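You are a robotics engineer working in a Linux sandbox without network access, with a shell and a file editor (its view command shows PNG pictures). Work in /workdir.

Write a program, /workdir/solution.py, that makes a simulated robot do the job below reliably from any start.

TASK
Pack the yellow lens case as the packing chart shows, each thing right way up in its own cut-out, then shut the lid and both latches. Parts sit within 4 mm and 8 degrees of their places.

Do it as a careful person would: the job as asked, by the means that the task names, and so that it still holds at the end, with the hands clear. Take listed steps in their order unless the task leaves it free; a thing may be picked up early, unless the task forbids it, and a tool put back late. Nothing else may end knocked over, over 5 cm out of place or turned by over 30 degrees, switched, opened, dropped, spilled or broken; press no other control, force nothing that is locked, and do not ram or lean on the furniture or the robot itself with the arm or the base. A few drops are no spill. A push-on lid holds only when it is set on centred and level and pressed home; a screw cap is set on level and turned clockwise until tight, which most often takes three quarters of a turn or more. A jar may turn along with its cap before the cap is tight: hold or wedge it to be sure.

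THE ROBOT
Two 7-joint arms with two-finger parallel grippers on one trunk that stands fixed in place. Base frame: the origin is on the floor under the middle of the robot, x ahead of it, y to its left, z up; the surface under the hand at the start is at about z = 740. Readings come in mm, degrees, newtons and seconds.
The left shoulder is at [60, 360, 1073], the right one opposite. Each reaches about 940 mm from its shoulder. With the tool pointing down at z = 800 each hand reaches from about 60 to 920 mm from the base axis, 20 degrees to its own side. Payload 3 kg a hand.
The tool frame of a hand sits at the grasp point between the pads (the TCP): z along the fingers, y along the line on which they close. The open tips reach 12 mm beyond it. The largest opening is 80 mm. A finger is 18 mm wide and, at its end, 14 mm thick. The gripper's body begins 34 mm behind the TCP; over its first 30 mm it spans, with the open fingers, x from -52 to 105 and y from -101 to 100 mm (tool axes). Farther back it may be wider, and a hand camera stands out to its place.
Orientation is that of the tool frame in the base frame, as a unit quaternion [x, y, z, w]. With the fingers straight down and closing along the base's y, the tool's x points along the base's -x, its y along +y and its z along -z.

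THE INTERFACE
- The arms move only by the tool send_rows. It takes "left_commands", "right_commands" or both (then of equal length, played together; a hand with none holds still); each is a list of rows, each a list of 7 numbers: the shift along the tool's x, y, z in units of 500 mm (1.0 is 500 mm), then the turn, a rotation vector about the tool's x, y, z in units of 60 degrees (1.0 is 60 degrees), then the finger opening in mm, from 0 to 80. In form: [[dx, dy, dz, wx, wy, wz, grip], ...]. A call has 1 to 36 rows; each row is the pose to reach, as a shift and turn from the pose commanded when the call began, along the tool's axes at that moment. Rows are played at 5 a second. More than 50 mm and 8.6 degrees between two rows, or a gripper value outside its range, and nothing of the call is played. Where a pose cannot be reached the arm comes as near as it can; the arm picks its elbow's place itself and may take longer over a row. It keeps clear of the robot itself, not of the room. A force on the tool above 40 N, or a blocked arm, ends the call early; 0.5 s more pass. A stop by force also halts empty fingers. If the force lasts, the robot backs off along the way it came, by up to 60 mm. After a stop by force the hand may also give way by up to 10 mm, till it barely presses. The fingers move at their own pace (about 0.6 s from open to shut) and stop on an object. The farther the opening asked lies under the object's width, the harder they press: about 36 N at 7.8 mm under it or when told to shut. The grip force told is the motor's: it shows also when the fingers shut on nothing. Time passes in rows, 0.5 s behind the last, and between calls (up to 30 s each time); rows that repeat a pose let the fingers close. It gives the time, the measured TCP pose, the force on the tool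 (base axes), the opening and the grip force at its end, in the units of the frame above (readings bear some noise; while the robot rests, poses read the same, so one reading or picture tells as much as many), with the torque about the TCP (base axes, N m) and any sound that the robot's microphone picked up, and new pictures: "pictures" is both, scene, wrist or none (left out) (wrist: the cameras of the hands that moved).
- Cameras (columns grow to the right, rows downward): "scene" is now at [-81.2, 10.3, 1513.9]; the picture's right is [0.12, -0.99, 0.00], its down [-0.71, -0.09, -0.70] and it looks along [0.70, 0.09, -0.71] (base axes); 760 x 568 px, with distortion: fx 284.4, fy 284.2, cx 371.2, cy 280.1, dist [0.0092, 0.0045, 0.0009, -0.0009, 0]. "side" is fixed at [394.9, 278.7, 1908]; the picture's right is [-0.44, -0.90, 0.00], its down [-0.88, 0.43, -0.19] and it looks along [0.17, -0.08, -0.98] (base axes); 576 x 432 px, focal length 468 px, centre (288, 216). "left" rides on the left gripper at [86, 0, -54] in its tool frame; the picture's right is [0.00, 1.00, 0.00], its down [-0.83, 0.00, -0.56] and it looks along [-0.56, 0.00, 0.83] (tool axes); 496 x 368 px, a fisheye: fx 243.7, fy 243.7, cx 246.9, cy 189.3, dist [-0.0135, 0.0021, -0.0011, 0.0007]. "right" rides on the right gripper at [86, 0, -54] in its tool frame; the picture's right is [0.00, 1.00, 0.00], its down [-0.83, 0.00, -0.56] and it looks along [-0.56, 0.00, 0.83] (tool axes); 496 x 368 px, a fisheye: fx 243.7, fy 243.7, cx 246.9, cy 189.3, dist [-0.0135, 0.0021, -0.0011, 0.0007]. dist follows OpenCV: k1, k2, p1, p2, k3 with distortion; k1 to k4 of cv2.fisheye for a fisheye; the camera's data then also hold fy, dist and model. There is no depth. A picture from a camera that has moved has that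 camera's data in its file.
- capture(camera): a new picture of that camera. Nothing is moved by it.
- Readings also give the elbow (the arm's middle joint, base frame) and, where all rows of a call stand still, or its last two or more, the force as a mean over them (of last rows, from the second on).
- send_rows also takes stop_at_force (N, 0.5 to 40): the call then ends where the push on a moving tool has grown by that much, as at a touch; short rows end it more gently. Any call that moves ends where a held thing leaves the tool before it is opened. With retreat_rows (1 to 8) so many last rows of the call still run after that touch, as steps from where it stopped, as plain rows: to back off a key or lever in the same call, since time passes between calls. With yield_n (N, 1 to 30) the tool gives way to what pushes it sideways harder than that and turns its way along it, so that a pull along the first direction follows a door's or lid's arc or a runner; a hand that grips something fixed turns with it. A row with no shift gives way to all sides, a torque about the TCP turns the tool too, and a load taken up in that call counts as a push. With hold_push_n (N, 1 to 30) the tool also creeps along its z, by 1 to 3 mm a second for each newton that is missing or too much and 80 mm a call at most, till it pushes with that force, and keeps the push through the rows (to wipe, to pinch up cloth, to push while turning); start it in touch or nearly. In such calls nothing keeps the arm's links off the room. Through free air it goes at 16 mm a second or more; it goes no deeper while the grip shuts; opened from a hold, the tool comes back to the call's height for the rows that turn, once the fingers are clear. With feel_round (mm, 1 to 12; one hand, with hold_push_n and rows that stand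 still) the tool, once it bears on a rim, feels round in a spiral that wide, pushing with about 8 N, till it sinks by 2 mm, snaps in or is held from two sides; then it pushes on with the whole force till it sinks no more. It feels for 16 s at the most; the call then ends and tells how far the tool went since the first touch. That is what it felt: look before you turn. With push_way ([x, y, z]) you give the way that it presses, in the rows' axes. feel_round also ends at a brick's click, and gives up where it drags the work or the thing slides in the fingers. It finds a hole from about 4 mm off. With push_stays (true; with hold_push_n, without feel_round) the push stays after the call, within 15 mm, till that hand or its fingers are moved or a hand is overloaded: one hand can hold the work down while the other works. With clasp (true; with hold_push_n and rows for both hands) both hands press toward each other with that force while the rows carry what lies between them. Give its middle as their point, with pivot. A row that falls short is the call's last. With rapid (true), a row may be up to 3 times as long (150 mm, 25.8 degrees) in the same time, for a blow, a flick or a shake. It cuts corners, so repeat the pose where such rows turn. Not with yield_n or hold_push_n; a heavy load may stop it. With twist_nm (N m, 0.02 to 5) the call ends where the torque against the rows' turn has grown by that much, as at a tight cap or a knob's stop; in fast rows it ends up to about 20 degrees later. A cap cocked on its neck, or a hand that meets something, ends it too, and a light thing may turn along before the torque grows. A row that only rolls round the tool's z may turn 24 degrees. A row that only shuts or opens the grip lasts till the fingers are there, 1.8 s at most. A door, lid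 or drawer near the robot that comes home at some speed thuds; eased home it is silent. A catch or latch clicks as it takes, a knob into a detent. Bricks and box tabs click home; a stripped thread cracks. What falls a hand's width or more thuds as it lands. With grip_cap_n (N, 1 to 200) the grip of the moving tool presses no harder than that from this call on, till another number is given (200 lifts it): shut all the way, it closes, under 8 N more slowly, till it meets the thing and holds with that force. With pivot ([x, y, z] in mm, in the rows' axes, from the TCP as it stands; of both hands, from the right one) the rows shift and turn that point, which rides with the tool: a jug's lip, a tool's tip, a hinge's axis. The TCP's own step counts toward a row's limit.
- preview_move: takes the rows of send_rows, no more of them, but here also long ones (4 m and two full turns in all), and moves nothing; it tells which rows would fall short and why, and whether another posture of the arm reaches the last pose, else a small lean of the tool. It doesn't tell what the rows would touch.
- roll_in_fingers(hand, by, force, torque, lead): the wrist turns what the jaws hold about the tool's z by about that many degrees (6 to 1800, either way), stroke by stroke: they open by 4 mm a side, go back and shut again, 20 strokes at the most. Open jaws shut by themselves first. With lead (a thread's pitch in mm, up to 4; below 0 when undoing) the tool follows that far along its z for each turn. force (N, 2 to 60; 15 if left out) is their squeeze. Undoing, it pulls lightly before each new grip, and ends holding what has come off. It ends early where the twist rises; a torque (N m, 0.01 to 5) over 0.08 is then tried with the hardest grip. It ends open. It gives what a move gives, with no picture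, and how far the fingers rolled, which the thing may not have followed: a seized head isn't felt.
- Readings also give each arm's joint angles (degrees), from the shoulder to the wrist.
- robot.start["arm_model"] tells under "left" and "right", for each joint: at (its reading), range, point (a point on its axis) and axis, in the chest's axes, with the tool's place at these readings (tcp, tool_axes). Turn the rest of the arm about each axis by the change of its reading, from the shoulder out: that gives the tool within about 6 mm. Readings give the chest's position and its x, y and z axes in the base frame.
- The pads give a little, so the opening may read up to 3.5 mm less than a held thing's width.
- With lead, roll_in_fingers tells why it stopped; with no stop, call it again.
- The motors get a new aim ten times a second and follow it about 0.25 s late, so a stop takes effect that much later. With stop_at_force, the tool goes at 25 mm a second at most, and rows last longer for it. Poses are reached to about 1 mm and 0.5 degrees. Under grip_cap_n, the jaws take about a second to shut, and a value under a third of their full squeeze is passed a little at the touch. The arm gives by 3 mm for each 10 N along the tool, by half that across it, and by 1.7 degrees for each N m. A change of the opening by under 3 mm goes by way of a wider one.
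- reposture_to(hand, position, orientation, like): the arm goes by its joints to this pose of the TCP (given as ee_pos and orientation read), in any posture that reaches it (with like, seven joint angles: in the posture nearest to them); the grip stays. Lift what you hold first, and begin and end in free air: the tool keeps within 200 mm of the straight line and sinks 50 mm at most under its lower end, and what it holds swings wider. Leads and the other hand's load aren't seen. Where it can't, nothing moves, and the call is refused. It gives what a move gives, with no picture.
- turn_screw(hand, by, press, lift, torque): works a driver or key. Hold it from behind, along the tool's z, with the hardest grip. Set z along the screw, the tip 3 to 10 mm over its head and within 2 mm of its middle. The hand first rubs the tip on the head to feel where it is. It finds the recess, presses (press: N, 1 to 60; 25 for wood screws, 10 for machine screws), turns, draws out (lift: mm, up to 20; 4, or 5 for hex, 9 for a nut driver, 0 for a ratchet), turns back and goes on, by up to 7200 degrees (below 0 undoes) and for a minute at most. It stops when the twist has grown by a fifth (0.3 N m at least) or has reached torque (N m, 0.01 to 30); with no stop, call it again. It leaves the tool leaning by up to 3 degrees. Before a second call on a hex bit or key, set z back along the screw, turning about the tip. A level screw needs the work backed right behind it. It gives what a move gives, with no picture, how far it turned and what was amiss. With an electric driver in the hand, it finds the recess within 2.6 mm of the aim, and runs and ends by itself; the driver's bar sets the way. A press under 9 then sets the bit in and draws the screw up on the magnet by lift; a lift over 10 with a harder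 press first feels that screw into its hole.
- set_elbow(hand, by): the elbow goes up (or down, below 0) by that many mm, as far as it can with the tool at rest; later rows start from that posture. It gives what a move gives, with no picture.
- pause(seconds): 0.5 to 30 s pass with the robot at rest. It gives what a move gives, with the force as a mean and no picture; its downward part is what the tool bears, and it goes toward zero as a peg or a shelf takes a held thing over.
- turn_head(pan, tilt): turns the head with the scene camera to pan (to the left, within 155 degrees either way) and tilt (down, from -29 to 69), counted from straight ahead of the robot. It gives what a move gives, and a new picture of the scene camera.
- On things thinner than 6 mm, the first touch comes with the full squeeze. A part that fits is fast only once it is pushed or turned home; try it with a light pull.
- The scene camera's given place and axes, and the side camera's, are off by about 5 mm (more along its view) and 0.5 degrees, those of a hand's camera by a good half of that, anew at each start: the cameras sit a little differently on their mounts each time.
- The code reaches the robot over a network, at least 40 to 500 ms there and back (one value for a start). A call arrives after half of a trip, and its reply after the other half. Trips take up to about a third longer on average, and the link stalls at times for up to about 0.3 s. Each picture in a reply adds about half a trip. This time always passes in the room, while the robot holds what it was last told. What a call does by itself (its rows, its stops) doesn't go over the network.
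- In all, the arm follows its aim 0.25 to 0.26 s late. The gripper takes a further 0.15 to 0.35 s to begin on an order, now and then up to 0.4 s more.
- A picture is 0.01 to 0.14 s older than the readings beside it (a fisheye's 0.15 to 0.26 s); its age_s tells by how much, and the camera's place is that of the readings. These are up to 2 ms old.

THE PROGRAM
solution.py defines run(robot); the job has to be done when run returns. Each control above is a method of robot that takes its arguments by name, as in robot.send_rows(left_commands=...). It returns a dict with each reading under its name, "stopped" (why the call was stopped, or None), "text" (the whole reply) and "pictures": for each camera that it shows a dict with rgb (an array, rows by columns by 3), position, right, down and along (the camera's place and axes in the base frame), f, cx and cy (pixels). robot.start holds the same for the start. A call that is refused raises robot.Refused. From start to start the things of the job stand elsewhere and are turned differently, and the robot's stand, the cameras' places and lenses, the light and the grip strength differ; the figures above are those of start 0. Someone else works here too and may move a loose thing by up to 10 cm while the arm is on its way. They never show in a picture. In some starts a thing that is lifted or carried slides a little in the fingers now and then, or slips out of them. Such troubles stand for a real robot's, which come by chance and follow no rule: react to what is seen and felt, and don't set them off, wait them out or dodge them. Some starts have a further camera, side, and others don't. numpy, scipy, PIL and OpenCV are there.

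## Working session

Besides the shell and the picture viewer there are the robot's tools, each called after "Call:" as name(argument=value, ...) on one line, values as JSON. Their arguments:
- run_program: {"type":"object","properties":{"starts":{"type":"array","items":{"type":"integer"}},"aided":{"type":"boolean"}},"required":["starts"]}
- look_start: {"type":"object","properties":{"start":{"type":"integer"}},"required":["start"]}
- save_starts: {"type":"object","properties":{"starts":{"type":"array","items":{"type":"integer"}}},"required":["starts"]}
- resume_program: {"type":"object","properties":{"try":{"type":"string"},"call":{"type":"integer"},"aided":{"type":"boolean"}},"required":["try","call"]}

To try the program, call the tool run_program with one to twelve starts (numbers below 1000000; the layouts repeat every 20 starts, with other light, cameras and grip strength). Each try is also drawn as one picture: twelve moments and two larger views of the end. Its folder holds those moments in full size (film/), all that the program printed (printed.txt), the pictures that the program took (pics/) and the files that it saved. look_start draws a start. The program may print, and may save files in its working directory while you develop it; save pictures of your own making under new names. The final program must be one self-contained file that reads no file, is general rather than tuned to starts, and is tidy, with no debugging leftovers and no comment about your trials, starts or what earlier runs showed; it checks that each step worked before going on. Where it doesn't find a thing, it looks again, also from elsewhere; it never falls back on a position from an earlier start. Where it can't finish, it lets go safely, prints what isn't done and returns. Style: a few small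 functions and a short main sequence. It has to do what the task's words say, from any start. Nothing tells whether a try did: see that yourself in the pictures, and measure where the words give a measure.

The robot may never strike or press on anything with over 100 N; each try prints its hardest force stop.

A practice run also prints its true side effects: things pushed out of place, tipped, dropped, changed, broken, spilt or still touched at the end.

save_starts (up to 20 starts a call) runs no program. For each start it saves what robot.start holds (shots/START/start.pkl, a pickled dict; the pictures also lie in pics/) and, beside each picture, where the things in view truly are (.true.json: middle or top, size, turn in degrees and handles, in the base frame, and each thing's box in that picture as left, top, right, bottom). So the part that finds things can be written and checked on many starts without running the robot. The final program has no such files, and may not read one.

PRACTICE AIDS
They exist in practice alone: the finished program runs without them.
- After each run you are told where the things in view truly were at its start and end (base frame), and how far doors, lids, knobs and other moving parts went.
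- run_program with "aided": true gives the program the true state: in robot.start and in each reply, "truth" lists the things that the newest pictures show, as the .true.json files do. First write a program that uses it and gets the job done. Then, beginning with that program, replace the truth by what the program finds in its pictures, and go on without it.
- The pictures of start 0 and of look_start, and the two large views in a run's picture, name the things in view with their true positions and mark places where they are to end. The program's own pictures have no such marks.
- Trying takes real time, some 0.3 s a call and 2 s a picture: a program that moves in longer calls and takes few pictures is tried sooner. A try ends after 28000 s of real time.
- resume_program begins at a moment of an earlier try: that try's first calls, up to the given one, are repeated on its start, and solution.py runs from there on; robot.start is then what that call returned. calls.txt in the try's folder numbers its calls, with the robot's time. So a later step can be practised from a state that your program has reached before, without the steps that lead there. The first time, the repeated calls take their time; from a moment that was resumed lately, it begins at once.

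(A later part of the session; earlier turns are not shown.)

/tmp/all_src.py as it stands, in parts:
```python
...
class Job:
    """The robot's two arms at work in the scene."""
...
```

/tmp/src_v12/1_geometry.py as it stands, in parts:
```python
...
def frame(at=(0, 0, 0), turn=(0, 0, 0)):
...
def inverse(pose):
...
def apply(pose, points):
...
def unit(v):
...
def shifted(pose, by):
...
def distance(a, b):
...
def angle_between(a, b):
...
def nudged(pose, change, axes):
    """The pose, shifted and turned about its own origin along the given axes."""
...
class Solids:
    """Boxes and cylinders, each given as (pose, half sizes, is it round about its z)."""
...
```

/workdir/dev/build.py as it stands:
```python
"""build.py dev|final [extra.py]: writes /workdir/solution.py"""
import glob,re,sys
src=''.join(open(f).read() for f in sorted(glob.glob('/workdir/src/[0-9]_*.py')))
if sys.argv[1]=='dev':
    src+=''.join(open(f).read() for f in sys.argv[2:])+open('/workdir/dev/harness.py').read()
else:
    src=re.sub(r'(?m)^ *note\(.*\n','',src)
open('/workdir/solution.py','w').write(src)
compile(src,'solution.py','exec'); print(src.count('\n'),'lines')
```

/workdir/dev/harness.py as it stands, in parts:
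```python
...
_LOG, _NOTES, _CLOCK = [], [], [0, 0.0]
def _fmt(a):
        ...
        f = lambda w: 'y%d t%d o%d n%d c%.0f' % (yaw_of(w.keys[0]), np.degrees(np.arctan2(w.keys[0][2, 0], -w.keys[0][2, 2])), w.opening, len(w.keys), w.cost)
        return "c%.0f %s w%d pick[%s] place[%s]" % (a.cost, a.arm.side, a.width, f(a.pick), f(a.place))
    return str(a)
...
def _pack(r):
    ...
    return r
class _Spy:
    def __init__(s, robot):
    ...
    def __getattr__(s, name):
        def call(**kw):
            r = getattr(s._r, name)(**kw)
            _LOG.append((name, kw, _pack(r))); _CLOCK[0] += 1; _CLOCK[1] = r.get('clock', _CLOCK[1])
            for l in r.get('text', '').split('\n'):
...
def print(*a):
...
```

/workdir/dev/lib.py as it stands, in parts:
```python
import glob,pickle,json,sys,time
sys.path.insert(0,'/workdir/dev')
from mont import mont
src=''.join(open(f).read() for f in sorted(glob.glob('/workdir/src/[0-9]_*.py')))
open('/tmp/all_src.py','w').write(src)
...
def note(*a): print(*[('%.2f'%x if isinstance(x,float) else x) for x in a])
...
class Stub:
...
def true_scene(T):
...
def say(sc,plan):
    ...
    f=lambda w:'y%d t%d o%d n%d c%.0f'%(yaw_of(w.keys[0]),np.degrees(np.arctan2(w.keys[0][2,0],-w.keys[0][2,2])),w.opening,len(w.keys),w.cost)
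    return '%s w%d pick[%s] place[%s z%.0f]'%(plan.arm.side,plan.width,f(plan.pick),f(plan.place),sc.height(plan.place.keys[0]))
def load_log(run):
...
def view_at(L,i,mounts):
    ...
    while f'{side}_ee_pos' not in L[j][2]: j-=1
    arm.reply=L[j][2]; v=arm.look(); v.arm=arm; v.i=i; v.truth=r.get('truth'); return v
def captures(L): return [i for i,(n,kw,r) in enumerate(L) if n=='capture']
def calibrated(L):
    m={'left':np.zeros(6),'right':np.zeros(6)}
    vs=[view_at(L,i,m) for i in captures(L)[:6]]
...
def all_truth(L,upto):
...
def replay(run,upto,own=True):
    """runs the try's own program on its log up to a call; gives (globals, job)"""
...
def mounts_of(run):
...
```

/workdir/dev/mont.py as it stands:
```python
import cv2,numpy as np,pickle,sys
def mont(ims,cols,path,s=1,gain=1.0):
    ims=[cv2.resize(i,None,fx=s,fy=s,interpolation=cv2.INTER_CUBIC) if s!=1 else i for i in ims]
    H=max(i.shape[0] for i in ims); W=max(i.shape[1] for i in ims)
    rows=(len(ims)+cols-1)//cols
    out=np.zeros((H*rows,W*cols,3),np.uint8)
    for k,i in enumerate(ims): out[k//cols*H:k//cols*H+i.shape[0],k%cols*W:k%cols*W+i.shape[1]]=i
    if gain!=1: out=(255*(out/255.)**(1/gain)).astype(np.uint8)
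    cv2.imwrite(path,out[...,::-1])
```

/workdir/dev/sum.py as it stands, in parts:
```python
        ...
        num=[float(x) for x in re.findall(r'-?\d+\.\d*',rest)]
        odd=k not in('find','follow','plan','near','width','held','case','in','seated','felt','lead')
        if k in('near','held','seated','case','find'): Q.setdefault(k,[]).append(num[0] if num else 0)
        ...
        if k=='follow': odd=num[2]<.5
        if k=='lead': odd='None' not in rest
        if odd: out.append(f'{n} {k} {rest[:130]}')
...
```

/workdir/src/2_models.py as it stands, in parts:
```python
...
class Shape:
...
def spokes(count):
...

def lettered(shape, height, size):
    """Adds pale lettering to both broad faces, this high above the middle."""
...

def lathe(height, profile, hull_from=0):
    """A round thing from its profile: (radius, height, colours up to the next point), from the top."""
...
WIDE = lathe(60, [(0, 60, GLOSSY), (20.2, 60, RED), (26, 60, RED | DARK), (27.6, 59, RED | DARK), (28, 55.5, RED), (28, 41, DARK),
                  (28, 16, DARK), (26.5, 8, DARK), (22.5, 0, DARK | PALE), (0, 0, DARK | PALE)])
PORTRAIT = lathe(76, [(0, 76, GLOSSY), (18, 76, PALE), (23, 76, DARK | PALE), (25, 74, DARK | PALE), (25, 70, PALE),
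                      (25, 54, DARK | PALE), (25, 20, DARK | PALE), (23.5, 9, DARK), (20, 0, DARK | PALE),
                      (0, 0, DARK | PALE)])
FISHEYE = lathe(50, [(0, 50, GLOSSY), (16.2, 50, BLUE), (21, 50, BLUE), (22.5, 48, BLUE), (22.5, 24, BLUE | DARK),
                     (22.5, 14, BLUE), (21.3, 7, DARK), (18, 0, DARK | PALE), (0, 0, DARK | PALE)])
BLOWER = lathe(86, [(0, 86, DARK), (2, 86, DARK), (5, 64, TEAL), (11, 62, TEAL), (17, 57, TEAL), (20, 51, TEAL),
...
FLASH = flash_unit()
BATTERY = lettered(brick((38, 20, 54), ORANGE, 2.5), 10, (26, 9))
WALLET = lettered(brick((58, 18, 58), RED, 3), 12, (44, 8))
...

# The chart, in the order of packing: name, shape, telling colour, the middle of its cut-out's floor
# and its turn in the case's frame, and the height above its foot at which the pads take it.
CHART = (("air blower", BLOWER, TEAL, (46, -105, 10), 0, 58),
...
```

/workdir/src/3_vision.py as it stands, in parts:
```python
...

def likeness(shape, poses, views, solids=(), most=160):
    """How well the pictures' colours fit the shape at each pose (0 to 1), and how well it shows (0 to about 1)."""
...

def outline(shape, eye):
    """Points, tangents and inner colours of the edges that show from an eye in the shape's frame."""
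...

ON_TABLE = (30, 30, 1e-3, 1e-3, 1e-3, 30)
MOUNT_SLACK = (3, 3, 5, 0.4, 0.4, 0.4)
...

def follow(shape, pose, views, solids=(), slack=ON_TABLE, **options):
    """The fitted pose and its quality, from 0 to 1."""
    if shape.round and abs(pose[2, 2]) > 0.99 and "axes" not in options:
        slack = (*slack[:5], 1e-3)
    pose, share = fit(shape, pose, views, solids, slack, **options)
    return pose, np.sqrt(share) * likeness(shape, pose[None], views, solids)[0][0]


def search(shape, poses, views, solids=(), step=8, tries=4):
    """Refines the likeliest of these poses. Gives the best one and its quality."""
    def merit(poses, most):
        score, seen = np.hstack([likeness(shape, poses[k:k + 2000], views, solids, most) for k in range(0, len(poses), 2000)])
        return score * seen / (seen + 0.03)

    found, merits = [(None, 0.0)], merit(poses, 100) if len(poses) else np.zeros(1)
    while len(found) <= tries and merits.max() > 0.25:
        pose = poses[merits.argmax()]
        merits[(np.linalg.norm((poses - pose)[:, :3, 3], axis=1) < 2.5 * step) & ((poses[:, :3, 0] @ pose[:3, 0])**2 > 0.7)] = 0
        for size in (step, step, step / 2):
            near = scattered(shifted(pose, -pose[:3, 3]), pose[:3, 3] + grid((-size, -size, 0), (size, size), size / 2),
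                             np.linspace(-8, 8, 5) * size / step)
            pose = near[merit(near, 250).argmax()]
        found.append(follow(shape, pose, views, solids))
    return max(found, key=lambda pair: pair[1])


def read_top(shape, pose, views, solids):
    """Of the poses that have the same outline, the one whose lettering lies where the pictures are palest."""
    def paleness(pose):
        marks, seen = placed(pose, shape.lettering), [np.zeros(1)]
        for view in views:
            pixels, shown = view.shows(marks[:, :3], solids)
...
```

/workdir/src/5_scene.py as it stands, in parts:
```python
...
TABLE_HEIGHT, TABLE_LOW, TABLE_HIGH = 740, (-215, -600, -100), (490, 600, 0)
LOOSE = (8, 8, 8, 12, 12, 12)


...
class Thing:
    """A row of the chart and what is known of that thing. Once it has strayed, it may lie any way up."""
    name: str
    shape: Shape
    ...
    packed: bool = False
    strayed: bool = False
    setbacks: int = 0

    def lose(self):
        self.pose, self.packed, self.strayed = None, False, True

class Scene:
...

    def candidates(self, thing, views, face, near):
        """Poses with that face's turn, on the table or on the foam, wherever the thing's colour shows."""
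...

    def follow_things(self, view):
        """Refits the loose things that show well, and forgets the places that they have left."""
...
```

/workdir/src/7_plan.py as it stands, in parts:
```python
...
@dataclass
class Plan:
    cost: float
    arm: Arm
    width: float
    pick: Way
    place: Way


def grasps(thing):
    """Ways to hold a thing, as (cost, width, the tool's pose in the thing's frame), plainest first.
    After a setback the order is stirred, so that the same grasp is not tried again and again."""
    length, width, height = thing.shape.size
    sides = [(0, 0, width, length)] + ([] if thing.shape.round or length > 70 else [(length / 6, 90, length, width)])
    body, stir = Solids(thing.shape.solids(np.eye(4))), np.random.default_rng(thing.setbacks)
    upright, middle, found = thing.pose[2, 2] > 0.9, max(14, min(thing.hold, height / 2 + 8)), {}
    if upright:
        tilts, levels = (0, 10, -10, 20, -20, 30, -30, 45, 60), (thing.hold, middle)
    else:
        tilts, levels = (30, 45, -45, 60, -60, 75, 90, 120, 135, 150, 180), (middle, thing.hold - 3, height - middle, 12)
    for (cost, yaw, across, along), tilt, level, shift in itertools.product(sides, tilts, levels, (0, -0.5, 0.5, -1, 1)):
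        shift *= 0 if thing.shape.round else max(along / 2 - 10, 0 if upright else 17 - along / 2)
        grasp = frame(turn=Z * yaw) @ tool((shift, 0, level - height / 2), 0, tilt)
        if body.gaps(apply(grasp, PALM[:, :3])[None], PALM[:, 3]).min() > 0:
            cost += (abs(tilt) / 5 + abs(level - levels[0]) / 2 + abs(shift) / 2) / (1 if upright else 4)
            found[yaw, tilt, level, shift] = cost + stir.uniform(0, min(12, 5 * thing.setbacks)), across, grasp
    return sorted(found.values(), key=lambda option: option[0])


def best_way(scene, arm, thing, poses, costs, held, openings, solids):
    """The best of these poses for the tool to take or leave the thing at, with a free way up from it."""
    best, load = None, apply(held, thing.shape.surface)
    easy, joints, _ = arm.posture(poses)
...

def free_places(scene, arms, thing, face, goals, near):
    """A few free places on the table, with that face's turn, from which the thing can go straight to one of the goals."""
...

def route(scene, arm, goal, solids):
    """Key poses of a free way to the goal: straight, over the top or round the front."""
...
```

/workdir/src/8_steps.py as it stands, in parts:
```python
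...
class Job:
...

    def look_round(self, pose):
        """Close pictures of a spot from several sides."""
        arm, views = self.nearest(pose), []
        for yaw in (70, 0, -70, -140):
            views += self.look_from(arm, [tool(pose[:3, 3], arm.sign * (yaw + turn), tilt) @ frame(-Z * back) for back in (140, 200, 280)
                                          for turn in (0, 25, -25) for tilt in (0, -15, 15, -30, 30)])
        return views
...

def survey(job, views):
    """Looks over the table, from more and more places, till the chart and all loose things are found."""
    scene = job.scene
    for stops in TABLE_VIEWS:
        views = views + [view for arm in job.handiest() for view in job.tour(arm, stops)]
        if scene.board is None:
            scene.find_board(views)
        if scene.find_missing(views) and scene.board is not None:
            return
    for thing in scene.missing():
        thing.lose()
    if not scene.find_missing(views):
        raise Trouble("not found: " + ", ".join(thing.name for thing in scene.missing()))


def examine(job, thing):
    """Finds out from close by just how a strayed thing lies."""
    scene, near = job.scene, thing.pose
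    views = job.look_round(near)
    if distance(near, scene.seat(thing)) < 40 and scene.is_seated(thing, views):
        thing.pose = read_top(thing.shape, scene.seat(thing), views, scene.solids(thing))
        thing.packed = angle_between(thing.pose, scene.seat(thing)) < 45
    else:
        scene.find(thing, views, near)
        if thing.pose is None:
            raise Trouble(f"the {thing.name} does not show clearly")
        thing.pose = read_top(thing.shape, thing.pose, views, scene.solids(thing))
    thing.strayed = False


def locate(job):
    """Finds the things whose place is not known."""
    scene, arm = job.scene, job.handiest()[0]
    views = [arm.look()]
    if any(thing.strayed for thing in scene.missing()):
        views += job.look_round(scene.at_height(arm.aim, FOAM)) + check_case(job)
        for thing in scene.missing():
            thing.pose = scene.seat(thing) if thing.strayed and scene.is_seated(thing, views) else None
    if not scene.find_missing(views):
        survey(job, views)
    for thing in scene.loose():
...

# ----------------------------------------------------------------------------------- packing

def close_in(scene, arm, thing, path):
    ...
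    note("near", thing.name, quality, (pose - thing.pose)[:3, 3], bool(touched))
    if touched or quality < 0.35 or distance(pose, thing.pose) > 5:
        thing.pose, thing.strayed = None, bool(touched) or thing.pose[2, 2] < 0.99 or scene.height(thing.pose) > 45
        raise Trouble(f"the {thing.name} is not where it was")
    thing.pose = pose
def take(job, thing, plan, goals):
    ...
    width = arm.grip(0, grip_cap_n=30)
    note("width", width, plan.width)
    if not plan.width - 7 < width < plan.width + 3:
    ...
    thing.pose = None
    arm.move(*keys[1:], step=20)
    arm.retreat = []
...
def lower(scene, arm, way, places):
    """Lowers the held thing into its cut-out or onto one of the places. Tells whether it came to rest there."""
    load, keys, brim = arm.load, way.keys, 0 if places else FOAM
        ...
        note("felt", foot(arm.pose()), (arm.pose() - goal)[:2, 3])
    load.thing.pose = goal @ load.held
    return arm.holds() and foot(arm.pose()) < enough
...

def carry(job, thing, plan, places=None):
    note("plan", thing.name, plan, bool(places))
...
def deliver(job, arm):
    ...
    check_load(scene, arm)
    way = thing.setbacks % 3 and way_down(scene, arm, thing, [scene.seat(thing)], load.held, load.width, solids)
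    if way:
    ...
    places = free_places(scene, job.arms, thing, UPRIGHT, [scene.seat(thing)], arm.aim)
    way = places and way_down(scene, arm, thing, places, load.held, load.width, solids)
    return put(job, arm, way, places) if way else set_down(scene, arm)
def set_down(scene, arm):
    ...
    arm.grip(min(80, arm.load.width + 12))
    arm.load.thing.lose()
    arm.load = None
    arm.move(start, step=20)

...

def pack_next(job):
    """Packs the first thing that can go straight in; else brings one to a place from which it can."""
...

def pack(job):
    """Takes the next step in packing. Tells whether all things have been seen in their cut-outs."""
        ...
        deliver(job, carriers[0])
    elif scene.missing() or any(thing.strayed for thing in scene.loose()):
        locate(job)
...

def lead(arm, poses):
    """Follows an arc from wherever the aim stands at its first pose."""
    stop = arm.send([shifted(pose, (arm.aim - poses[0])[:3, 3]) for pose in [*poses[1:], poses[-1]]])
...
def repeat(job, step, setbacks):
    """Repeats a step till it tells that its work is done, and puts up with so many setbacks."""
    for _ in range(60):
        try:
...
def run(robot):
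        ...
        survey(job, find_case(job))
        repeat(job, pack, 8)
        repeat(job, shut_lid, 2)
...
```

View /tmp/a.png

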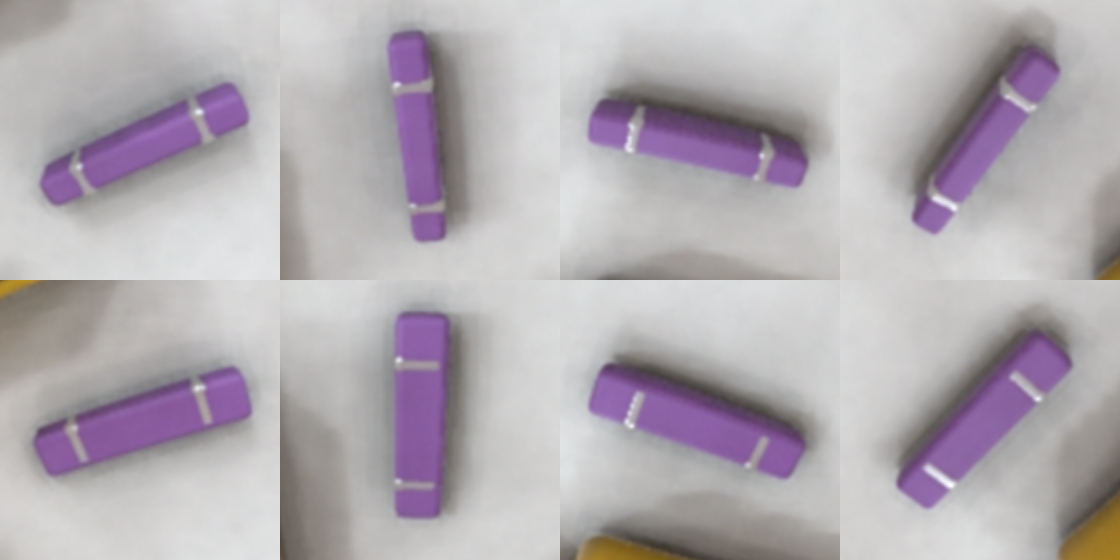

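```bash
cd /workdir; cat /tmp/t17.py | head -30; cat > dev/ed.py <<'EOF'
def sub(f,a,b):
    f='/workdir/src/'+f; s=open(f).read(); assert s.count(a)==1,(f,s.count(a),a); open(f,'w').write(s.replace(a,b))
def between(f,a,b,new):
    f='/workdir/src/'+f; s=open(f).read(); i=s.index(a); j=s.index(b,i) if b else len(s); open(f,'w').write(s[:i]+new+s[j:])
G,M,V,A,S,P,T='1_geometry.py','2_models.py','3_vision.py','4_arm.py','5_scene.py','7_plan.py','8_steps.py'
EOF
python3 - <<'EOF'
import sys; sys.path.insert(0,'/workdir/dev')
from ed import *
between(M,'def lettered(','def lathe(','''def lettered(shape, *marks):
    """Adds pale marks, each given as (face, middle, size), and their twins on the opposite side."""
    front = np.vstack([placed(frame(middle) @ face, patch(0 * Z, size, PALE, 1.5)) for face, middle, size in marks])
    shape.lettering = np.vstack([placed(spin, front) for spin in shape.spins])
    return shape


''')
between(M,'BATTERY = lettered','\n# The chart, in','''BATTERY = lettered(brick((38, 20, 54), ORANGE, 2.5), (FLAT, (0, -10, 10), (26, 9)))
WALLET = lettered(brick((58, 18, 58), RED, 3), (FLAT, (0, -9, 12), (44, 8)))
CARDS = lettered(brick((70, 14, 46), GREEN, 3), (FLAT, (0, -7, 10), (40, 9)))
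BRUSH = lettered(brick((96, 16, 22), PURPLE, 4), (UPRIGHT, (27.5, 0, 11), (8, 10)),
                 (FLAT, (27.5, -7.5, 8), (8, 3)), (FLAT, (-27.5, -7.5, 8), (8, 3)))
''')
between(M,'PORTRAIT = ','FISHEYE = ','''PORTRAIT = lathe(76, [(0, 76, GLOSSY), (18, 76, PALE), (23, 76, DARK | PALE), (25, 74, DARK | PALE), (25, 70, PALE),
                      (25, 54, DARK), (25, 20, DARK | PALE), (23.5, 9, DARK | PALE), (20.5, 9, DARK), (20.5, 0, GLOSSY),
                      (0, 0, GLOSSY)])
''')
sub(M,"(22.5, 0, DARK | PALE), (0, 0, DARK | PALE)]","(22.5, 0, GLOSSY), (0, 0, GLOSSY)]")
sub(M,"(18, 0, DARK | PALE), (0, 0, DARK | PALE)]","(18, 0, GLOSSY), (0, 0, GLOSSY)]")
between(V,'def likeness(','def outline(','''def likeness(shape, poses, views, solids=(), most=160, on_dark=False):
    """How well the pictures' colours fit the shape at each pose (0 to 1), and how well it shows (0 to about 1).
    On a dark ground, its dark parts don't count as showing."""
    skin = shape.skin[(shape.skin[:, 6] != DARK | PALE)]
    skin = skin[np.random.default_rng(0).permutation(len(skin))[:most]]
    colours = skin[:, 6].astype(int)
    groups, glancing = (colours[:, None] == np.unique(colours)).astype(float), np.where(colours == GLOSSY, 0.45, 0.1)
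    points, normals = apply(poses, skin[:, :3]), skin[:, 3:6] @ np.swapaxes(poses[:, :3, :3], 1, 2)
    right, total = np.zeros((2, len(poses), groups.shape[1]))
    for view in views:
        ray = view.eye() - points
        pixels, shown = view.shows(points, solids)
        weight = shown * np.maximum((unit(ray) * normals).sum(-1) - glancing, 0) * (view.focal[0] / np.linalg.norm(ray, axis=-1))
        labels = view.label_at(pixels)
        agrees = (labels & colours) > 0
        weight = weight * np.where(agrees | (labels <= DARK), 1, 0.5)
        right, total = right + (weight * agrees) @ groups, total + weight @ groups
    share = np.sqrt(total) + 1e-9
    score = np.exp((np.log((right + 0.05) / (total + 0.5)) * share).sum(1) / share.sum(1))
    return score, total[:, np.unique(colours) & DARK * on_dark == 0].sum(1) / len(skin)


''')
sub(V,"ON_TABLE = (30, 30, 1e-3, 1e-3, 1e-3, 30)","ON_TABLE, ANY_WAY = (30, 30, 1e-3, 1e-3, 1e-3, 30), (8, 8, 8, 15, 15, 15)")
between(V,'def follow(','def read_top(','''def follow(shape, pose, views, solids=(), slack=ON_TABLE, **options):
    """The fitted pose and its quality, from 0 to 1."""
    if shape.round and abs(pose[2, 2]) > 0.99 and "axes" not in options:
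        slack = (*slack[:5], 1e-3)
    pose, share = fit(shape, pose, views, solids, slack, **options)
    return pose, np.sqrt(share) * likeness(shape, pose[None], views, solids)[0][0]


def search(shape, poses, views, solids=(), slack=ON_TABLE, step=8, tries=4, flips=FACES[:1]):
    """Refines the likeliest of these poses, each also with these flips. Gives the best one and its quality."""
    def weigh(poses, most):
        score, seen = np.hstack([likeness(shape, poses[k:k + 2000], views, solids, most, slack is ANY_WAY)
                                 for k in range(0, len(poses), 2000)])
        return score, seen / (seen + 0.02)

    chance, spread = np.random.default_rng(0), np.minimum(slack, (step,) * 3 + (10,) * 3)
    found, merits = [(None, 0.0)], np.prod(weigh(poses, 100), 0) if len(poses) else np.zeros(1)
    while len(found) <= tries * len(flips) and merits.max() > 0.25:
        pose = poses[merits.argmax()]
        merits[(np.linalg.norm((poses - pose)[:, :3, 3], axis=1) < 2.5 * step)
               & (np.abs((poses[:, :3, :3] * pose[:3, :3]).sum(1))[:, [0, 2]].min(1) > 0.83)] = 0
        for size in (1, 0.6, 0.6, 0.3, 0.3)[::1 if slack is ANY_WAY else 2]:
            near = np.array([nudged(pose, change, np.eye(3)) for change in [0 * spread, *chance.normal(0, size * spread, (150, 6))]])
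            pose = near[np.prod(weigh(near, 250), 0).argmax()]
        for flip in flips:
            fitted, quality = follow(shape, pose @ flip, views, solids, slack)
            found.append((fitted, quality * np.sqrt(weigh(fitted[None], 250)[1][0])))
    return max(found, key=lambda pair: pair[1])


''')
sub(S,"LOOSE = (8, 8, 8, 12, 12, 12)\n","LEANING = [frame(turn=turn) for turn in ((0, 45, 0), (0, 135, 0), (45, 0, 0), (135, 0, 0))]\n")
between(S,'    """A row of the chart','    name: str','    """A row of the chart and what is known of that thing."""\n')
sub(S,"    strayed: bool = False\n","")
sub(S,"self.pose, self.packed, self.strayed = None, False, True","self.pose, self.packed = None, False")
between(S,'    def candidates(','    def follow_things(','''    def candidates(self, thing, views, spots, faces, step):
        """The thing with its middle at those spots where its colour shows, with each face's turn and each yaw."""
        solids, poses = self.solids(thing), []
        spots = spots[sum(view.votes(thing.colour, spots, solids) for view in views) > 0]
        spots = spots[Solids(solids).gaps(spots[:, None]).min(0) > (thing.shape.size[1] / 2 - 6 if len(faces) == 1 else -12)]
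        for face in faces:
            poses += [scattered(face, spots, range(0, 360 if abs(face[2, 2]) < 0.9 else 1 if thing.shape.round else 180, step))]
        return np.random.default_rng(0).permutation(np.vstack(poses))[:60000]

    def find_resting(self, thing, views, face, near=None):
        """Searches the table, or just near a pose, for a thing with that face's turn. Gives its pose and the quality."""
        spots = apply(self.table, grid((*TABLE_LOW[:2], thing.shape.resting(face)[2, 3]), TABLE_HIGH, 8))
        if near is not None:
            spots = spots[np.linalg.norm(spots[:, :2] - near[:2, 3], axis=1) < 40]
        flips = [UPRIGHT] if abs(face[2, 2]) > 0.9 or thing.shape.lettering is not None else [UPRIGHT, UPSIDE_DOWN]
        return search(thing.shape, self.candidates(thing, views, spots, [face], 15), views, self.solids(thing), flips=flips)

    def find_standing(self, views):
        """Searches for the missing things as they stand upright, twice as they hide one another."""
        for thing in 2 * sorted(self.missing(), key=lambda t: (t.colour == DARK, -t.shape.size[1])):
            if thing.pose is None:
                pose, quality = self.find_resting(thing, views, UPRIGHT)
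                note("find", thing.name, quality, None if pose is None else (pose - self.case)[:3, 3])
                thing.pose = pose if quality > 0.45 else None

    def find_anyhow(self, thing, views, near=None):
        """Searches for a thing that may lie any way up on the table, or lean on something, or lie on the case."""
        shape, solids, faces = thing.shape, self.solids(thing), 3 if thing.shape.round else 4
        found = [self.find_resting(thing, views, face, near) for face in FACES[:faces]]
        pose, quality = max(found, key=lambda pair: pair[1])
        if quality < 0.75:
            around, reach = (self.case, np.array([150, 190])) if near is None else (near, np.array([24, 24]))
            spots = np.vstack([grid((*(around[:2, 3] - reach), self.case[2, 3] + up), around[:2, 3] + reach, 12) for up in range(18, 130, 14)])
            poses = self.candidates(thing, views, spots, FACES[:faces] + LEANING[:2 * faces - 4], 30)
            found.append(search(shape, poses, views, solids, ANY_WAY, tries=6, flips=[UPRIGHT, UPSIDE_DOWN]))
            found += [] if near is None else [follow(shape, near, views, solids, ANY_WAY)]
            pose, quality = max([(pose, quality + 0.05), *found], key=lambda pair: pair[1])
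        note("anyhow", thing.name, quality, None if pose is None else (pose - self.case)[:3, 3], None if pose is None else pose[:3, 2], np.round([f[1] for f in found], 2).tolist())
        thing.pose = read_top(shape, pose, views, solids) if quality > 0.45 else None

''')
# planning
between(P,'class Plan:','def grasps(','''class Plan:
    cost: float
    arm: Arm
    load: Load
    pick: Way
    place: Way


''')
between(P,'def grasps(','def best_way(','''def grasps(thing):
    """Ways to hold a thing, as (cost, width, the tool's pose in the thing's frame), plainest first.
    After a setback the order is stirred, so that the same grasp is not tried again and again."""
    shape, upright, found = thing.shape, thing.pose[2, 2] > 0.9, {}
    body, stir = Solids(shape.solids(UPRIGHT)), np.random.default_rng(thing.setbacks)
    sides = [UPRIGHT, frame(turn=Z * 90), FLAT][:1 if shape.round else 2 if upright else 3]
    tilts = (0, 10, -10, 20, -20, 30, -30, 45, 60) if upright else (0, 30, 45, -45, 60, -60, 75, 90, 120, 135, 150, 180)
    for side in sides:
        along, across, height = np.abs(side[:3, :3].T) @ shape.size
        hold = height - 3 if side is FLAT else thing.hold
        middle = max(14, min(hold, height / 2 + 8))
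        levels = (hold, middle) if upright else (middle, hold - 3, height - middle, 12)
        reach = 0 if shape.round else max(along / 2 - 10, 0 if upright else 17 - along / 2)
        for tilt, level, shift in itertools.product(tilts if across < 72 else (), levels, reach * np.array([0, -0.5, 0.5, -1, 1])):
            grasp = side @ tool((shift, 0, level - height / 2), 0, tilt)
            if body.gaps(apply(grasp, PALM[:, :3])[None], PALM[:, 3]).min() > 0:
                cost = (abs(tilt) / 5 + abs(level - levels[0]) / 2 + abs(shift) / 2) / (1 if upright else 4)
                cost += (side is not UPRIGHT) * across / 6 + stir.uniform(0, min(12, 5 * thing.setbacks))
                found[id(side), tilt, level, shift] = cost, across, grasp
    return sorted(found.values(), key=lambda option: option[0])


''')
between(P,'def best_way(','def free_places(','''def best_way(scene, arm, load, poses, costs, openings, solids):
    """The best of these poses for the tool to take or leave the load at, with a free way up from it."""
    best, points = None, load.points()
    easy, joints, _ = arm.posture(poses)
    strain = np.abs(joints[:, 6] + 20) / 50 + np.abs(joints[:, 4]) / 30 + np.maximum(22 - joints[:, 5], 0) / 4
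    poses, costs = poses[easy], (costs + strain)[easy]
    for extra, opening in enumerate(openings if easy.any() else ()):
        gaps = solids.gaps(*arm.balls(poses, opening)).min(0)
        totals = costs + 3 * extra + 8 / (1 + np.maximum(gaps, 0) / 2)
        options = [(totals[k] + abs(slide) / 8, k, slide) for k in np.flatnonzero(gaps > 0.5) for slide in (0, 45, -45)]
        for cost, k, slide in sorted(options)[:30]:
            if best and cost >= best.cost:
                break
            keys = [poses[k], shifted(poses[k], 3 * Z + slide * np.cross(poses[k, :3, 1], Z))][:2 if slide else 1]
            keys.append(shifted(keys[-1], Z * (scene.case[2, 3] + HOVER - apply(keys[-1], points)[:, 2].min())))
            path = arm.line(keys, 12)
            load_gaps = np.maximum(solids.gaps(apply(path, points)), -5)
            if (arm.posture(path)[0].all() and solids.gaps(*arm.balls(path, opening)).min() > 0.5
                    and (load_gaps > np.minimum(load_gaps[:, :1] - 0.5, 2)).all()):
                best = Way(cost, keys, opening)
    return best


def way_down(scene, arm, load, goals, solids):
    """Where to let go of the load: at one of the goals, or as little above as the fingers allow."""
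    poses = (np.array(goals)[:, None] @ load.thing.shape.spins @ inverse(load.held)).reshape(-1, 4, 4)
    poses = poses[poses[:, 2, 2] < 0.1]
    drops = np.repeat((0, 4, 9, 13) if scene.height(goals[0]) > 50 else (0,), len(poses))
    poses = np.resize(poses, (len(drops), 4, 4))
    poses[:, 2, 3] += drops
    return best_way(scene, arm, load, poses, drops / 2, [min(80, load.width + 6)], solids) if len(poses) else None


def plan_move(scene, arms, thing, goals, limit=60, like=None):
    """The best arm and grasp to take the thing from where it is to one of the goals, if possible one like a given pose.
    Where room is short, the hand may come in a little askew."""
    best, solids = None, scene.obstacles(thing)
    for cost, width, grasp in grasps(thing):
        poses = thing.pose @ thing.shape.spins @ grasp
        poses = poses[(np.abs(poses[:, 2, 1]) < 0.6) & (poses[:, 2, 2] < -0.3)]
        costs = np.concatenate([6 * (1 + poses[:, 2, 2]) + 30 * np.abs(poses[:, 2, 1]) + extra for extra in (0, 10, 10)])
        poses = np.vstack([poses @ frame(turn=X * askew) for askew in (0, 8, -8)])
        costs += 0 if like is None else 3 * (np.abs(poses - like)[:, :3, :3].max((1, 2)) > 0.12)
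        load = Load(thing, inverse(grasp), width)
        for arm in arms:
            across = max(0, -arm.sign * (thing.pose - scene.table)[1, 3])
            base = cost + across / 15
            if not len(poses) or across > 250 or base >= limit:
                continue
            pick = best_way(scene, arm, load, poses, costs, [min(80, width + 22), min(80, width + 10)], solids)
            place = pick and base + pick.cost < limit and way_down(scene, arm, load, goals, solids)
            if place and base + pick.cost + place.cost < limit:
                limit = base + pick.cost + place.cost
                best = Plan(limit, arm, load, pick, place)
    return best


''')
sub(P,'def route(','''def plan_drag(scene, arms, thing):
    """An arm and the tool's poses at both ends of a stroke that draws a hemmed-in thing by its top into the open."""
    solids, points = scene.obstacles(thing), apply(thing.pose, thing.shape.surface)
    strokes = np.vstack([spokes(16) * length for length in (50, 90, 130)])
    ends = apply(inverse(scene.table), thing.pose[:3, 3] + strokes)
    room = Solids(scene.solids(thing)).gaps((thing.pose[:3, 3] + strokes)[:, None] + np.array([0 * Z, 60 * Z])).min(0)
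    merits = np.where((ends[:, 0] > -150) & (np.abs(ends[:, 1]) < 500), np.minimum(room, 120) - np.linalg.norm(strokes, axis=1) / 8, -99)
    for stroke in strokes[np.argsort(-merits)[:16]]:
        gaps = solids.gaps(points + np.linspace(0, 1, 10)[:, None, None] * stroke)
        for arm, tilt, yaw in itertools.product(arms if (gaps > np.minimum(gaps[:, :1] - 1, 3)).all() else (), (0, -20, 20), range(0, 360, 15)):
            start = tool((*thing.pose[:2, 3], points[:, 2].max()), yaw, tilt) @ frame(-12 * Z)
            keys = [scene.at_height(start, HOVER + 30), start, shifted(start, stroke), scene.at_height(shifted(start, stroke), HOVER + 30)]
            if arm.posture(np.array(keys))[0].all() and solids.gaps(*arm.balls(arm.line(keys, 15), 0)).min() > 1:
                return arm, keys
    return None, None


def route(''')
# steps
sub(T,'''    def look_round(self, pose):
        """Close pictures of a spot from several sides."""''','''    def look_round(self, pose, distances):
        """Pictures of a spot from several sides."""''')
sub(T,"for back in (140, 200, 280)\n","for back in distances\n")
between(T,'def survey(','# ----------------------------------------------------------------------------------- packing','''def survey(job, views):
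    """Looks over the table, from more and more places, till the chart and all things are found."""
    scene = job.scene
    for stops in TABLE_VIEWS:
        views += [view for arm in job.handiest() for view in job.tour(arm, stops)]
        if scene.board is None:
            scene.find_board(views)
        scene.find_standing(views)
        if not scene.missing() and scene.board is not None:
            return


def examine(job, thing):
    """Finds out from close by just how a thing lies, which may be in its cut-out. Gives the pictures."""
    scene, seat = job.scene, job.scene.seat(thing)
    views = job.look_round(thing.pose, (140, 200, 280))
    if distance(thing.pose, seat) < 30 and scene.is_seated(thing, views):
        thing.pose = read_top(thing.shape, seat, views, scene.solids(thing))
        thing.packed = angle_between(thing.pose, seat) < 45
    else:
        scene.find_anyhow(thing, views, thing.pose)
    return views


def locate(job):
    """Looks for the things that have been moved or have fallen: near the hand and on the case, then all over the table."""
    scene = job.scene
    views = job.look_round(scene.at_height(job.handiest()[0].aim, FOAM), (210, 280, 150)) + check_case(job)
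    for stops in ((), *TABLE_VIEWS):
        views += [view for arm in job.handiest() for view in job.tour(arm, stops)]
        for thing in scene.missing():
            if scene.is_seated(thing, views):
                thing.pose = scene.seat(thing)
            else:
                scene.find_anyhow(thing, views)
            if thing.pose is not None:
                views += examine(job, thing)
        if not scene.missing():
            return
    raise Trouble("not found: " + ", ".join(thing.name for thing in scene.missing()))


''')
between(T,'    if touched or quality < 0.35','        raise Trouble(f"the {thing.name} is not where','''    if touched or quality < 0.25 or distance(pose, thing.pose) > 5:
        thing.lose()
''')
between(T,'    note("width", width','    arm.move(*keys[1:], step=20)','''    note("width", width, plan.load.width)
    pose, thing.pose = thing.pose, None
    if not -7 < width - plan.load.width < 3:
        raise Trouble(f"the fingers did not close on the {thing.name}")
    arm.load = plan.load
    arm.load.held[[0, 2], 3] = (inverse(arm.pose()) @ pose)[[0, 2], 3]
''')
between(T,'    load.thing.pose = goal @ load.held','def carry(','''    if not arm.holds() or foot(arm.pose()) > enough:
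        raise Trouble(f"the {load.thing.name} did not come to rest in its place")
    return goal @ load.held


def put(job, arm, way, places=None):
    """Carries the held thing to its cut-out or to one of the places, lets go of it there and checks how it stands."""
    scene, thing = job.scene, arm.load.thing
    job.travel(arm, way.keys[-1])
    arm.retreat = way.keys[-1:]
    pose = lower(scene, arm, way, places)
    arm.grip(way.opening)
    arm.load = None
    arm.move(*[shifted(arm.aim, (key - way.keys[0])[:3, 3]) for key in way.keys[1:]], step=20)
    arm.retreat = []
    view = arm.look()
    if places:
        pose, quality = follow(thing.shape, pose, [view], scene.solids(thing))
        note("stands", quality)
        thing.pose = pose if quality > 0.55 else None
    else:
        scene.follow_case([view], thing.shape.solids(pose, 3))
        thing.packed = scene.is_seated(thing, [view])


''')
sub(T,'places. Tells whether it came to rest there."""','places. Gives its pose there."""')
sub(T,"way_down(scene, arm, thing, [scene.seat(thing)], load.held, load.width, solids)","way_down(scene, arm, load, [scene.seat(thing)], solids)")
sub(T,"way_down(scene, arm, thing, places, load.held, load.width, solids)","way_down(scene, arm, load, places, solids)")
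sub(T,"    arm.load.thing.lose()\n    arm.load = None\n    arm.move(start","    arm.load = None\n    arm.move(start")
sub(T,"        arm.load.thing.lose()\n        arm.load = None\n","        arm.load = None\n")
between(T,'def pack_next(','def pack(job)','''def drag_clear(job, thing):
    """Presses lightly on a thing that is too hemmed in to be gripped, and draws it out. Tells whether there is a way."""
    arm, keys = plan_drag(job.scene, [job.nearest(thing.pose), job.other(job.nearest(thing.pose))], thing)
    if arm:
        note("drag", thing.name, (keys[2] - keys[1])[:3, 3])
        job.travel(arm, keys[0])
        arm.grip(0)
        arm.retreat, thing.pose = keys[:1], None
        if arm.feel(shifted(keys[1], -5 * Z), force=2):
            arm.send(arm.line([arm.aim, shifted(arm.aim, (keys[2] - keys[1])[:3, 3])], 5)[1:], hold_push_n=4)
        arm.move(job.scene.at_height(arm.aim, HOVER + 30), step=20)
        arm.retreat = []
    return bool(arm)


def restand(job, thing):
    """Brings a thing to a free place, upright or else on the way to that. Tells whether there is a way."""
    scene, places = job.scene, [job.scene.seat(thing)]
    for face in (UPRIGHT, ON_EDGE)[:1 if thing.pose[2, 2] > 0.9 else 2]:
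        places = places and free_places(scene, job.arms, thing, face, places, thing.pose)
        plan = places and plan_move(scene, job.arms, thing, places)
        if plan:
            carry(job, thing, plan, places)
        if plan or places and (thing.pose - scene.case)[0, 3] > 50 and fetch_from_behind_lid(job, thing, places):
            return True
    return False


def pack_next(job):
    """Packs the first thing that can go straight in; else brings one to a place from which it can.
    Whatever has fallen onto the case comes first."""
    scene = job.scene
    in_the_way = [thing for thing in scene.loose() if scene.height(thing.pose) > 50]
    for things in (in_the_way, sorted(scene.loose(), key=lambda thing: thing.setbacks // 3)):
        for limit, thing in itertools.product((25, 40), things):
            plan = plan_move(scene, job.arms, thing, [scene.seat(thing)], limit)
            if plan:
                return carry(job, thing, plan)
        if any(restand(job, thing) for thing in things):
            return None
    if not any(drag_clear(job, thing) for thing in things):
        for thing in things:
            thing.lose()
            thing.setbacks += 1
        raise Trouble("no way to take: " + ", ".join(thing.name for thing in things))


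''')
sub(T,"    elif scene.missing() or any(thing.strayed for thing in scene.loose()):","    elif scene.missing():")
sub(T,"repeat(job, pack, 8)","repeat(job, pack, 20)")
sub(T,"for _ in range(60):","for _ in range(100):")
sub(T,"    arm.look()\n    lead(arm, poses)\n    arm.look()\n","    lead(arm, poses)\n")
EOF
sed -i 's/a.arm.side, a.width,/a.arm.side, a.load.width,/' dev/harness.py; sed -i 's/plan.arm.side,plan.width,/plan.arm.side,plan.load.width,/' dev/lib.py
python3 dev/build.py dev
cat > /tmp/t17.py <<'EOF'
import sys; sys.path.insert(0,'/workdir/dev')
from lib import *
import lib
for run in sys.argv[1:]:
    L=load_log(run); m=mounts_of(run); vs=[view_at(L,i,m) for i in captures(L)[:10]]
    T=all_truth(L,captures(L)[9]); ts=true_scene(T); sc=Scene(); sc.case=sc.table=ts.case; Q=[]
    lib.note=lambda k,n,q,*a:Q.append('%s %.2f'%(n[:4],q))
    t=time.time(); sc.find_board(vs); sc.find_standing(vs)
    P=[(t.name,t.pose) for t in ts.things if t.pose is not None]
    print(run,'%.0fs'%(time.time()-t),sc.board is not None,*Q,'| err',[None if t.pose is None else round(min([distance(t.pose,p) for n,p in P if n==t.name],default=-1)) for t in sc.things])
EOF
python3 /tmp/t17.py 015_start40 015_start41 015_start42 015_start43 & python3 /tmp/t17.py 015_start44 015_start45 015_start47 015_start49; wait
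```

```text
exec(open('/workdir/dev/lib.py').read())
import cProfile,pstats
def go(run,zs):
    L=load_log(run); m={'left':np.zeros(6),'right':np.zeros(6)}
    C=captures(L)[:10]; vs=[view_at(L,i,m) for i in C]; T=all_truth(L,66); ts=true_scene(T)
    sc=Scene(); sc.case,q=follow(CASE,ts.case,vs[:6],slack=(10,10,zs,1e-3,1e-3,5),reaches=(8,4,2,1,1),calibrate=True); sc.table=sc.case
    print(run,zs,q,(sc.case-ts.case)[:3,3],m)
    t=time.time(); sc.find_board(vs); print('board',time.time()-t); t=time.time(); sc.find_missing(vs); print('things',time.time()-t)
    print([(a.name[:5],None if a.pose is None else (a.pose-b.pose)[:2,3]) for a,b in zip(sc.things,ts.things)])
def note(*a):
    if a[0]=='find': print(a[1][:5],'%.2f'%a[3],end=' | ')
go('009_start21',0.2)
cProfile.run("go('009_start26',0.2)",'/tmp/prof'); pstats.Stats('/tmp/prof').sort_stats('tottime').print_stats(8)
1576 lines
015_start44 51s True wide 0.74 fish 0.74 air  0.71 batt 0.91 batt 0.84 filt 0.92 lens 0.79 card 0.87 port 0.66 flas 0.75 | err [1, 1, 2, 0, 1, 0, 2, 1, 1, 1]
015_start45 49s True wide 0.72 fish 0.78 air  0.80 batt 0.86 batt 0.83 filt 0.92 lens 0.79 card 0.94 port 0.70 flas 0.75 | err [1, 0, 1, 1, 1, 1, 2, 0, 1, 1]
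015_start47 40s True wide 0.66 fish 0.72 air  0.68 batt 0.92 batt 0.82 filt 0.91 lens 0.67 card 0.81 port 0.58 flas 0.67 | err [1, 2, 2, 2, 2, 2, 1, 0, 2, 1]
015_start49 50s True wide 0.70 fish 0.73 air  0.73 batt 0.95 batt 0.86 filt 0.94 lens 0.82 card 0.89 port 0.74 flas 0.64 | err [0, 0, 0, 0, 0, 0, 0, 0, 0, 1]
015_start40 46s True wide 0.78 fish 0.74 air  0.84 batt 0.94 batt 0.90 filt 0.93 lens 0.85 card 0.88 port 0.72 flas 0.69 | err [2, 0, 1, 1, 2, 1, 1, 2, 1, 1]
015_start41 47s True wide 0.70 fish 0.68 air  0.68 batt 0.91 batt 0.82 filt 0.91 lens 0.75 card 0.79 port 0.73 flas 0.72 | err [2, 1, 1, 2, 1, 2, 2, 1, 2, 1]
015_start42 47s True wide 0.71 fish 0.79 air  0.81 batt 0.91 batt 0.90 filt 0.91 lens 0.79 card 0.88 port 0.62 flas 0.79 | err [0, 1, 1, 1, 1, 0, 2, 1, 1, 1]
015_start43 53s True wide 0.51 fish 0.70 air  0.75 batt 0.91 batt 0.91 filt 0.92 lens 0.75 card 0.83 port 0.62 flas 0.77 | err [1, 1, 1, 1, 1, 1, 1, 1, 1, 0]
```

```bash
cd /workdir; cat >> dev/lib.py <<'EOF'
def scene_at(L,i):
    """the scene from the truth up to call i (upright things only are right)"""
    T={}
    for n,kw,r in L[:i+1]:
        B=[t for t in r.get('truth') or [] if 'batt' in t['name']]
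        for t in r.get('truth') or []:
            if 'batt' not in t['name']: T[t['name']]=t
        if len(B)==2: T['b0'],T['b1']=B
    sc=true_scene(list(T.values())); return sc,T
EOF
cat > /tmp/t25.py <<'EOF'
import sys; sys.path.insert(0,'/workdir/dev')
from lib import *
for arg in sys.argv[1:]:
    run,a,b=arg.split(','); a,b=int(a),int(b)
    L=load_log(run); m=mounts_of(run); G,job=replay(run,a); old=job.scene
    sc=Scene(); sc.case,sc.table,sc.board=old.case,old.table,old.board
    for t,o in zip(sc.things,old.things): t.pose,t.packed=o.pose,o.packed
    vs=[view_at(L,i,m) for i in captures(L) if a<i<=b]
    for th in sc.missing():
        t=time.time(); sc.find_anyhow(th,vs)
        print('  ',arg,len(vs),'views %.0fs'%(time.time()-t),'top',None if th.pose is None else th.pose[:3,2],'true',{(tuple((np.array(t['centre'])-sc.case[:3,3]).round()),t.get('tilt')) for v in vs for t in v.truth if th.name in t['name']})
EOF
(python3 /tmp/t25.py 015_start47,284,300 015_start47,284,333 015_start47,505,533 015_start47,229,255 & python3 /tmp/t25.py 015_start45,220,247 015_start49,262,290 015_start49,452,480 015_start43,236,262 015_start43,332,362; wait) | grep -v Trying | sed 's/np.float64//g' | cut -c1-220
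```

```text
Still running in the background as job /tmp/bash_jobs.1000/1c734e33986d (pid 3185).Traceback (most recent call last):
  File "/tmp/t25.py", line 5, in <module>
    L=load_log(run); m=mounts_of(run); G,job=replay(run,a); old=job.scene
                                             ~~~~~~^^^^^^^
  File "/workdir/dev/lib.py", line 97, in replay
    try: G['run'](R(L))
         ~~~~~~~~^^^^^^
  File "sol", line 1478, in run
  File "sol", line 1454, in repeat
  File "sol", line 1336, in pack
  File "sol", line 1312, in pack_next
  File "sol", line 1248, in carry
  File "sol", line 1224, in put
  File "sol", line 1032, in travel
  File "sol", line 677, in swing
  File "/workdir/dev/lib.py", line 92, in call
    n,k,r=L[s.i]; assert n==name,(s.i,n,name)
                         ^^^^^^^
AssertionError: (145, 'capture', 'reposture_to')
```

```bash
cd /workdir; cat /tmp/bash_jobs.1000/1c734e33986d/stdout; ps aux | grep t25 | head; python3 - <<'EOF'
f='/workdir/dev/harness.py'; s=open(f).read()
s=s.replace('''            r = getattr(s._r, name)(**kw)
            _LOG.append((name, kw, _pack(r)));''','''            try: r = getattr(s._r, name)(**kw)
            except s.Refused as e:
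                note('REFUSED', name, kw, e); raise
            _LOG.append((name, kw, dict(_pack(r), state=_state())));''')
s=s.replace('class _Spy:','''_JOBS, _init = [], Job.__init__
def _new(self, robot):
    _init(self, robot); _JOBS.append(self)
Job.__init__ = _new
def _state():
    if not _JOBS: return None
    job = _JOBS[-1]; sc = job.scene; l = lambda p: None if p is None else np.round(p, 6).tolist()
    return dict(case=l(sc.case), table=l(sc.table), board=l(sc.board), lid=sc.lid, latched=list(sc.latched), things=[(l(t.pose), bool(t.packed), t.setbacks) for t in sc.things],
                mounts=[l(a.mount) for a in job.arms], busy=[a in job.busy for a in job.arms], openings=[float(a.opening) for a in job.arms],
                loads=[a.load and (sc.things.index(a.load.thing), l(a.load.held), float(a.load.width)) for a in job.arms])
class _Spy:''')
open(f,'w').write(s)
open('/workdir/dev/restore.py','w').write('''

def restore(job, S):
    sc = job.scene; A = lambda p: None if p is None else np.array(p)
    sc.case, sc.table, sc.board, sc.lid, sc.latched = A(S['case']), A(S['table']), A(S['board']), S['lid'], set(S['latched'])
    for t, (p, k, n) in zip(sc.things, S['things']): t.pose, t.packed, t.setbacks = A(p), k, n
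    for a, m, o, l in zip(job.arms, S['mounts'], S['openings'], S['loads']):
        a.mount[:], a.opening, a.load = m, o, l and Load(sc.things[l[0]], np.array(l[1]), l[2])
    job.busy = {a for a, b in zip(job.arms, S['busy']) if b}
    return job
''')
open('/workdir/dev/state.py','w').write('''"""state.py RUN call: writes /tmp/state.py, an extra file whose resumed(robot) gives the Job as it was at the next call; its run goes on from there"""
import sys,pickle,json,numpy as np
L=pickle.load(open(f'/workdir/runs/{sys.argv[1]}/log.pkl','rb')); st=L[0][2]
S=dict(L[int(sys.argv[2])+1][2]['state'],start={k:st[k] for k in('arm_model','chest position','chest axes')})
open('/tmp/state.py','w').write(open('/workdir/dev/restore.py').read()+"""
_S = %r
def resumed(robot):
    for k, v in _S['start'].items(): robot.start.setdefault(k, v)
    return restore(Job(robot), _S)
def run(robot):
    job = resumed(robot)
    try:
        repeat(job, pack, 6); repeat(job, shut_lid, 2); repeat(job, shut_latch, 4)
    except (Trouble, robot.Refused) as trouble:
        print(f"Not done: {trouble}.")
    repeat(job, clear_hands, 2)
"""%json.loads(json.dumps(S,default=lambda a:np.asarray(a).tolist())))
print([(p is not None,k) for p,k,n in S['things']],S['busy'],S['loads'])
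''')
open('/workdir/dev/lib.py','a').write('''exec(open('/workdir/dev/restore.py').read())
def job_at(L,i):
    job=Job(Stub(L[0][2])); restore(job,L[i][2]['state']); j=i
    while 'left_ee_pos' not in L[j][2]: j-=1
    for a in job.arms: a.reply=L[j][2]; a.aim=a.pose()
    return job
''')
EOF
```

```text
anyhow flash unit 0.77 [-183.96 -203.02   28.  ] [-0.71 -0.7  -0.  ] [0.4, 0.72, 0.46, 0.42, 0.35]
   015_start47,284,300 7 views 30s top [-0.71 -0.7  -0.  ] true {(((-184.0), (-204.0), (28.0)), 90)}
anyhow flash unit 0.75 [-183.78 -203.31   28.  ] [-0.71 -0.71 -0.  ] [0.32, 0.75, 0.47, 0.35]
   015_start47,284,333 17 views 48s top [-0.71 -0.71 -0.  ] true {(((-184.0), (-204.0), (28.0)), 90)}
anyhow flash unit 0.82 [-102.17 -324.39   17.  ] [-0.98 -0.21  0.  ] [0.22, 0.38, 0.33, 0.82]
   015_start47,505,533 12 views 24s top [-0.98 -0.21  0.  ] true {(((-102.0), (-325.0), (17.0)), 90)}
anyhow battery 0.91 [   5.98 -299.56   27.  ] [0. 0. 1.] [0.91, 0.48, 0.9, 0.26]
top [0.43, 0.25, 0.19, 0.31]
   015_start47,229,255 11 views 8s top [0. 0. 1.] true {(((-19.0), (33.0), (59.0)), 0), (((6.0), (-300.0), (27.0)), 0)}
agent     3220  0.0  0.0   4320  2620 ?        S    15:14   0:00 grep t25
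```

```bash
cd /workdir; python3 dev/build.py dev; sed -i "s/'felt','lead')/'felt','lead','stands','top','shut','latch','cpu','anyhow')/; s/        if k=='lead'/        if k=='anyhow': odd=True; rest=re.sub(r' \\\\[[^\\\\[]*,.*','',rest)\n        if k=='seated': odd=odd and num[0]>.3\n        if k=='PRINT': rest=rest.replace('Trying again: ','')[:60]; odd='left the' not in l\n        if k=='STOP': rest=rest[-75:-45] if 'left the tool' in rest else rest[:70]\n        if k=='heard': odd=False\n        if k=='latch': odd='False' in rest\n        if k=='lead'/" dev/sum.py; python3 dev/sum.py 015_start43
```

```text
1588 lines
== 015_start43 {'case': 0.0, 'find': 0.55, 'near': 0.52, 'held': 0.66, 'seated': 0.03} felt 1
#234 STOP ): the held thing left the too; #307 case 0.00 [0. 0. 0.] [-0. -0. 0.2]; #330 STOP ): the held thing left the too
```

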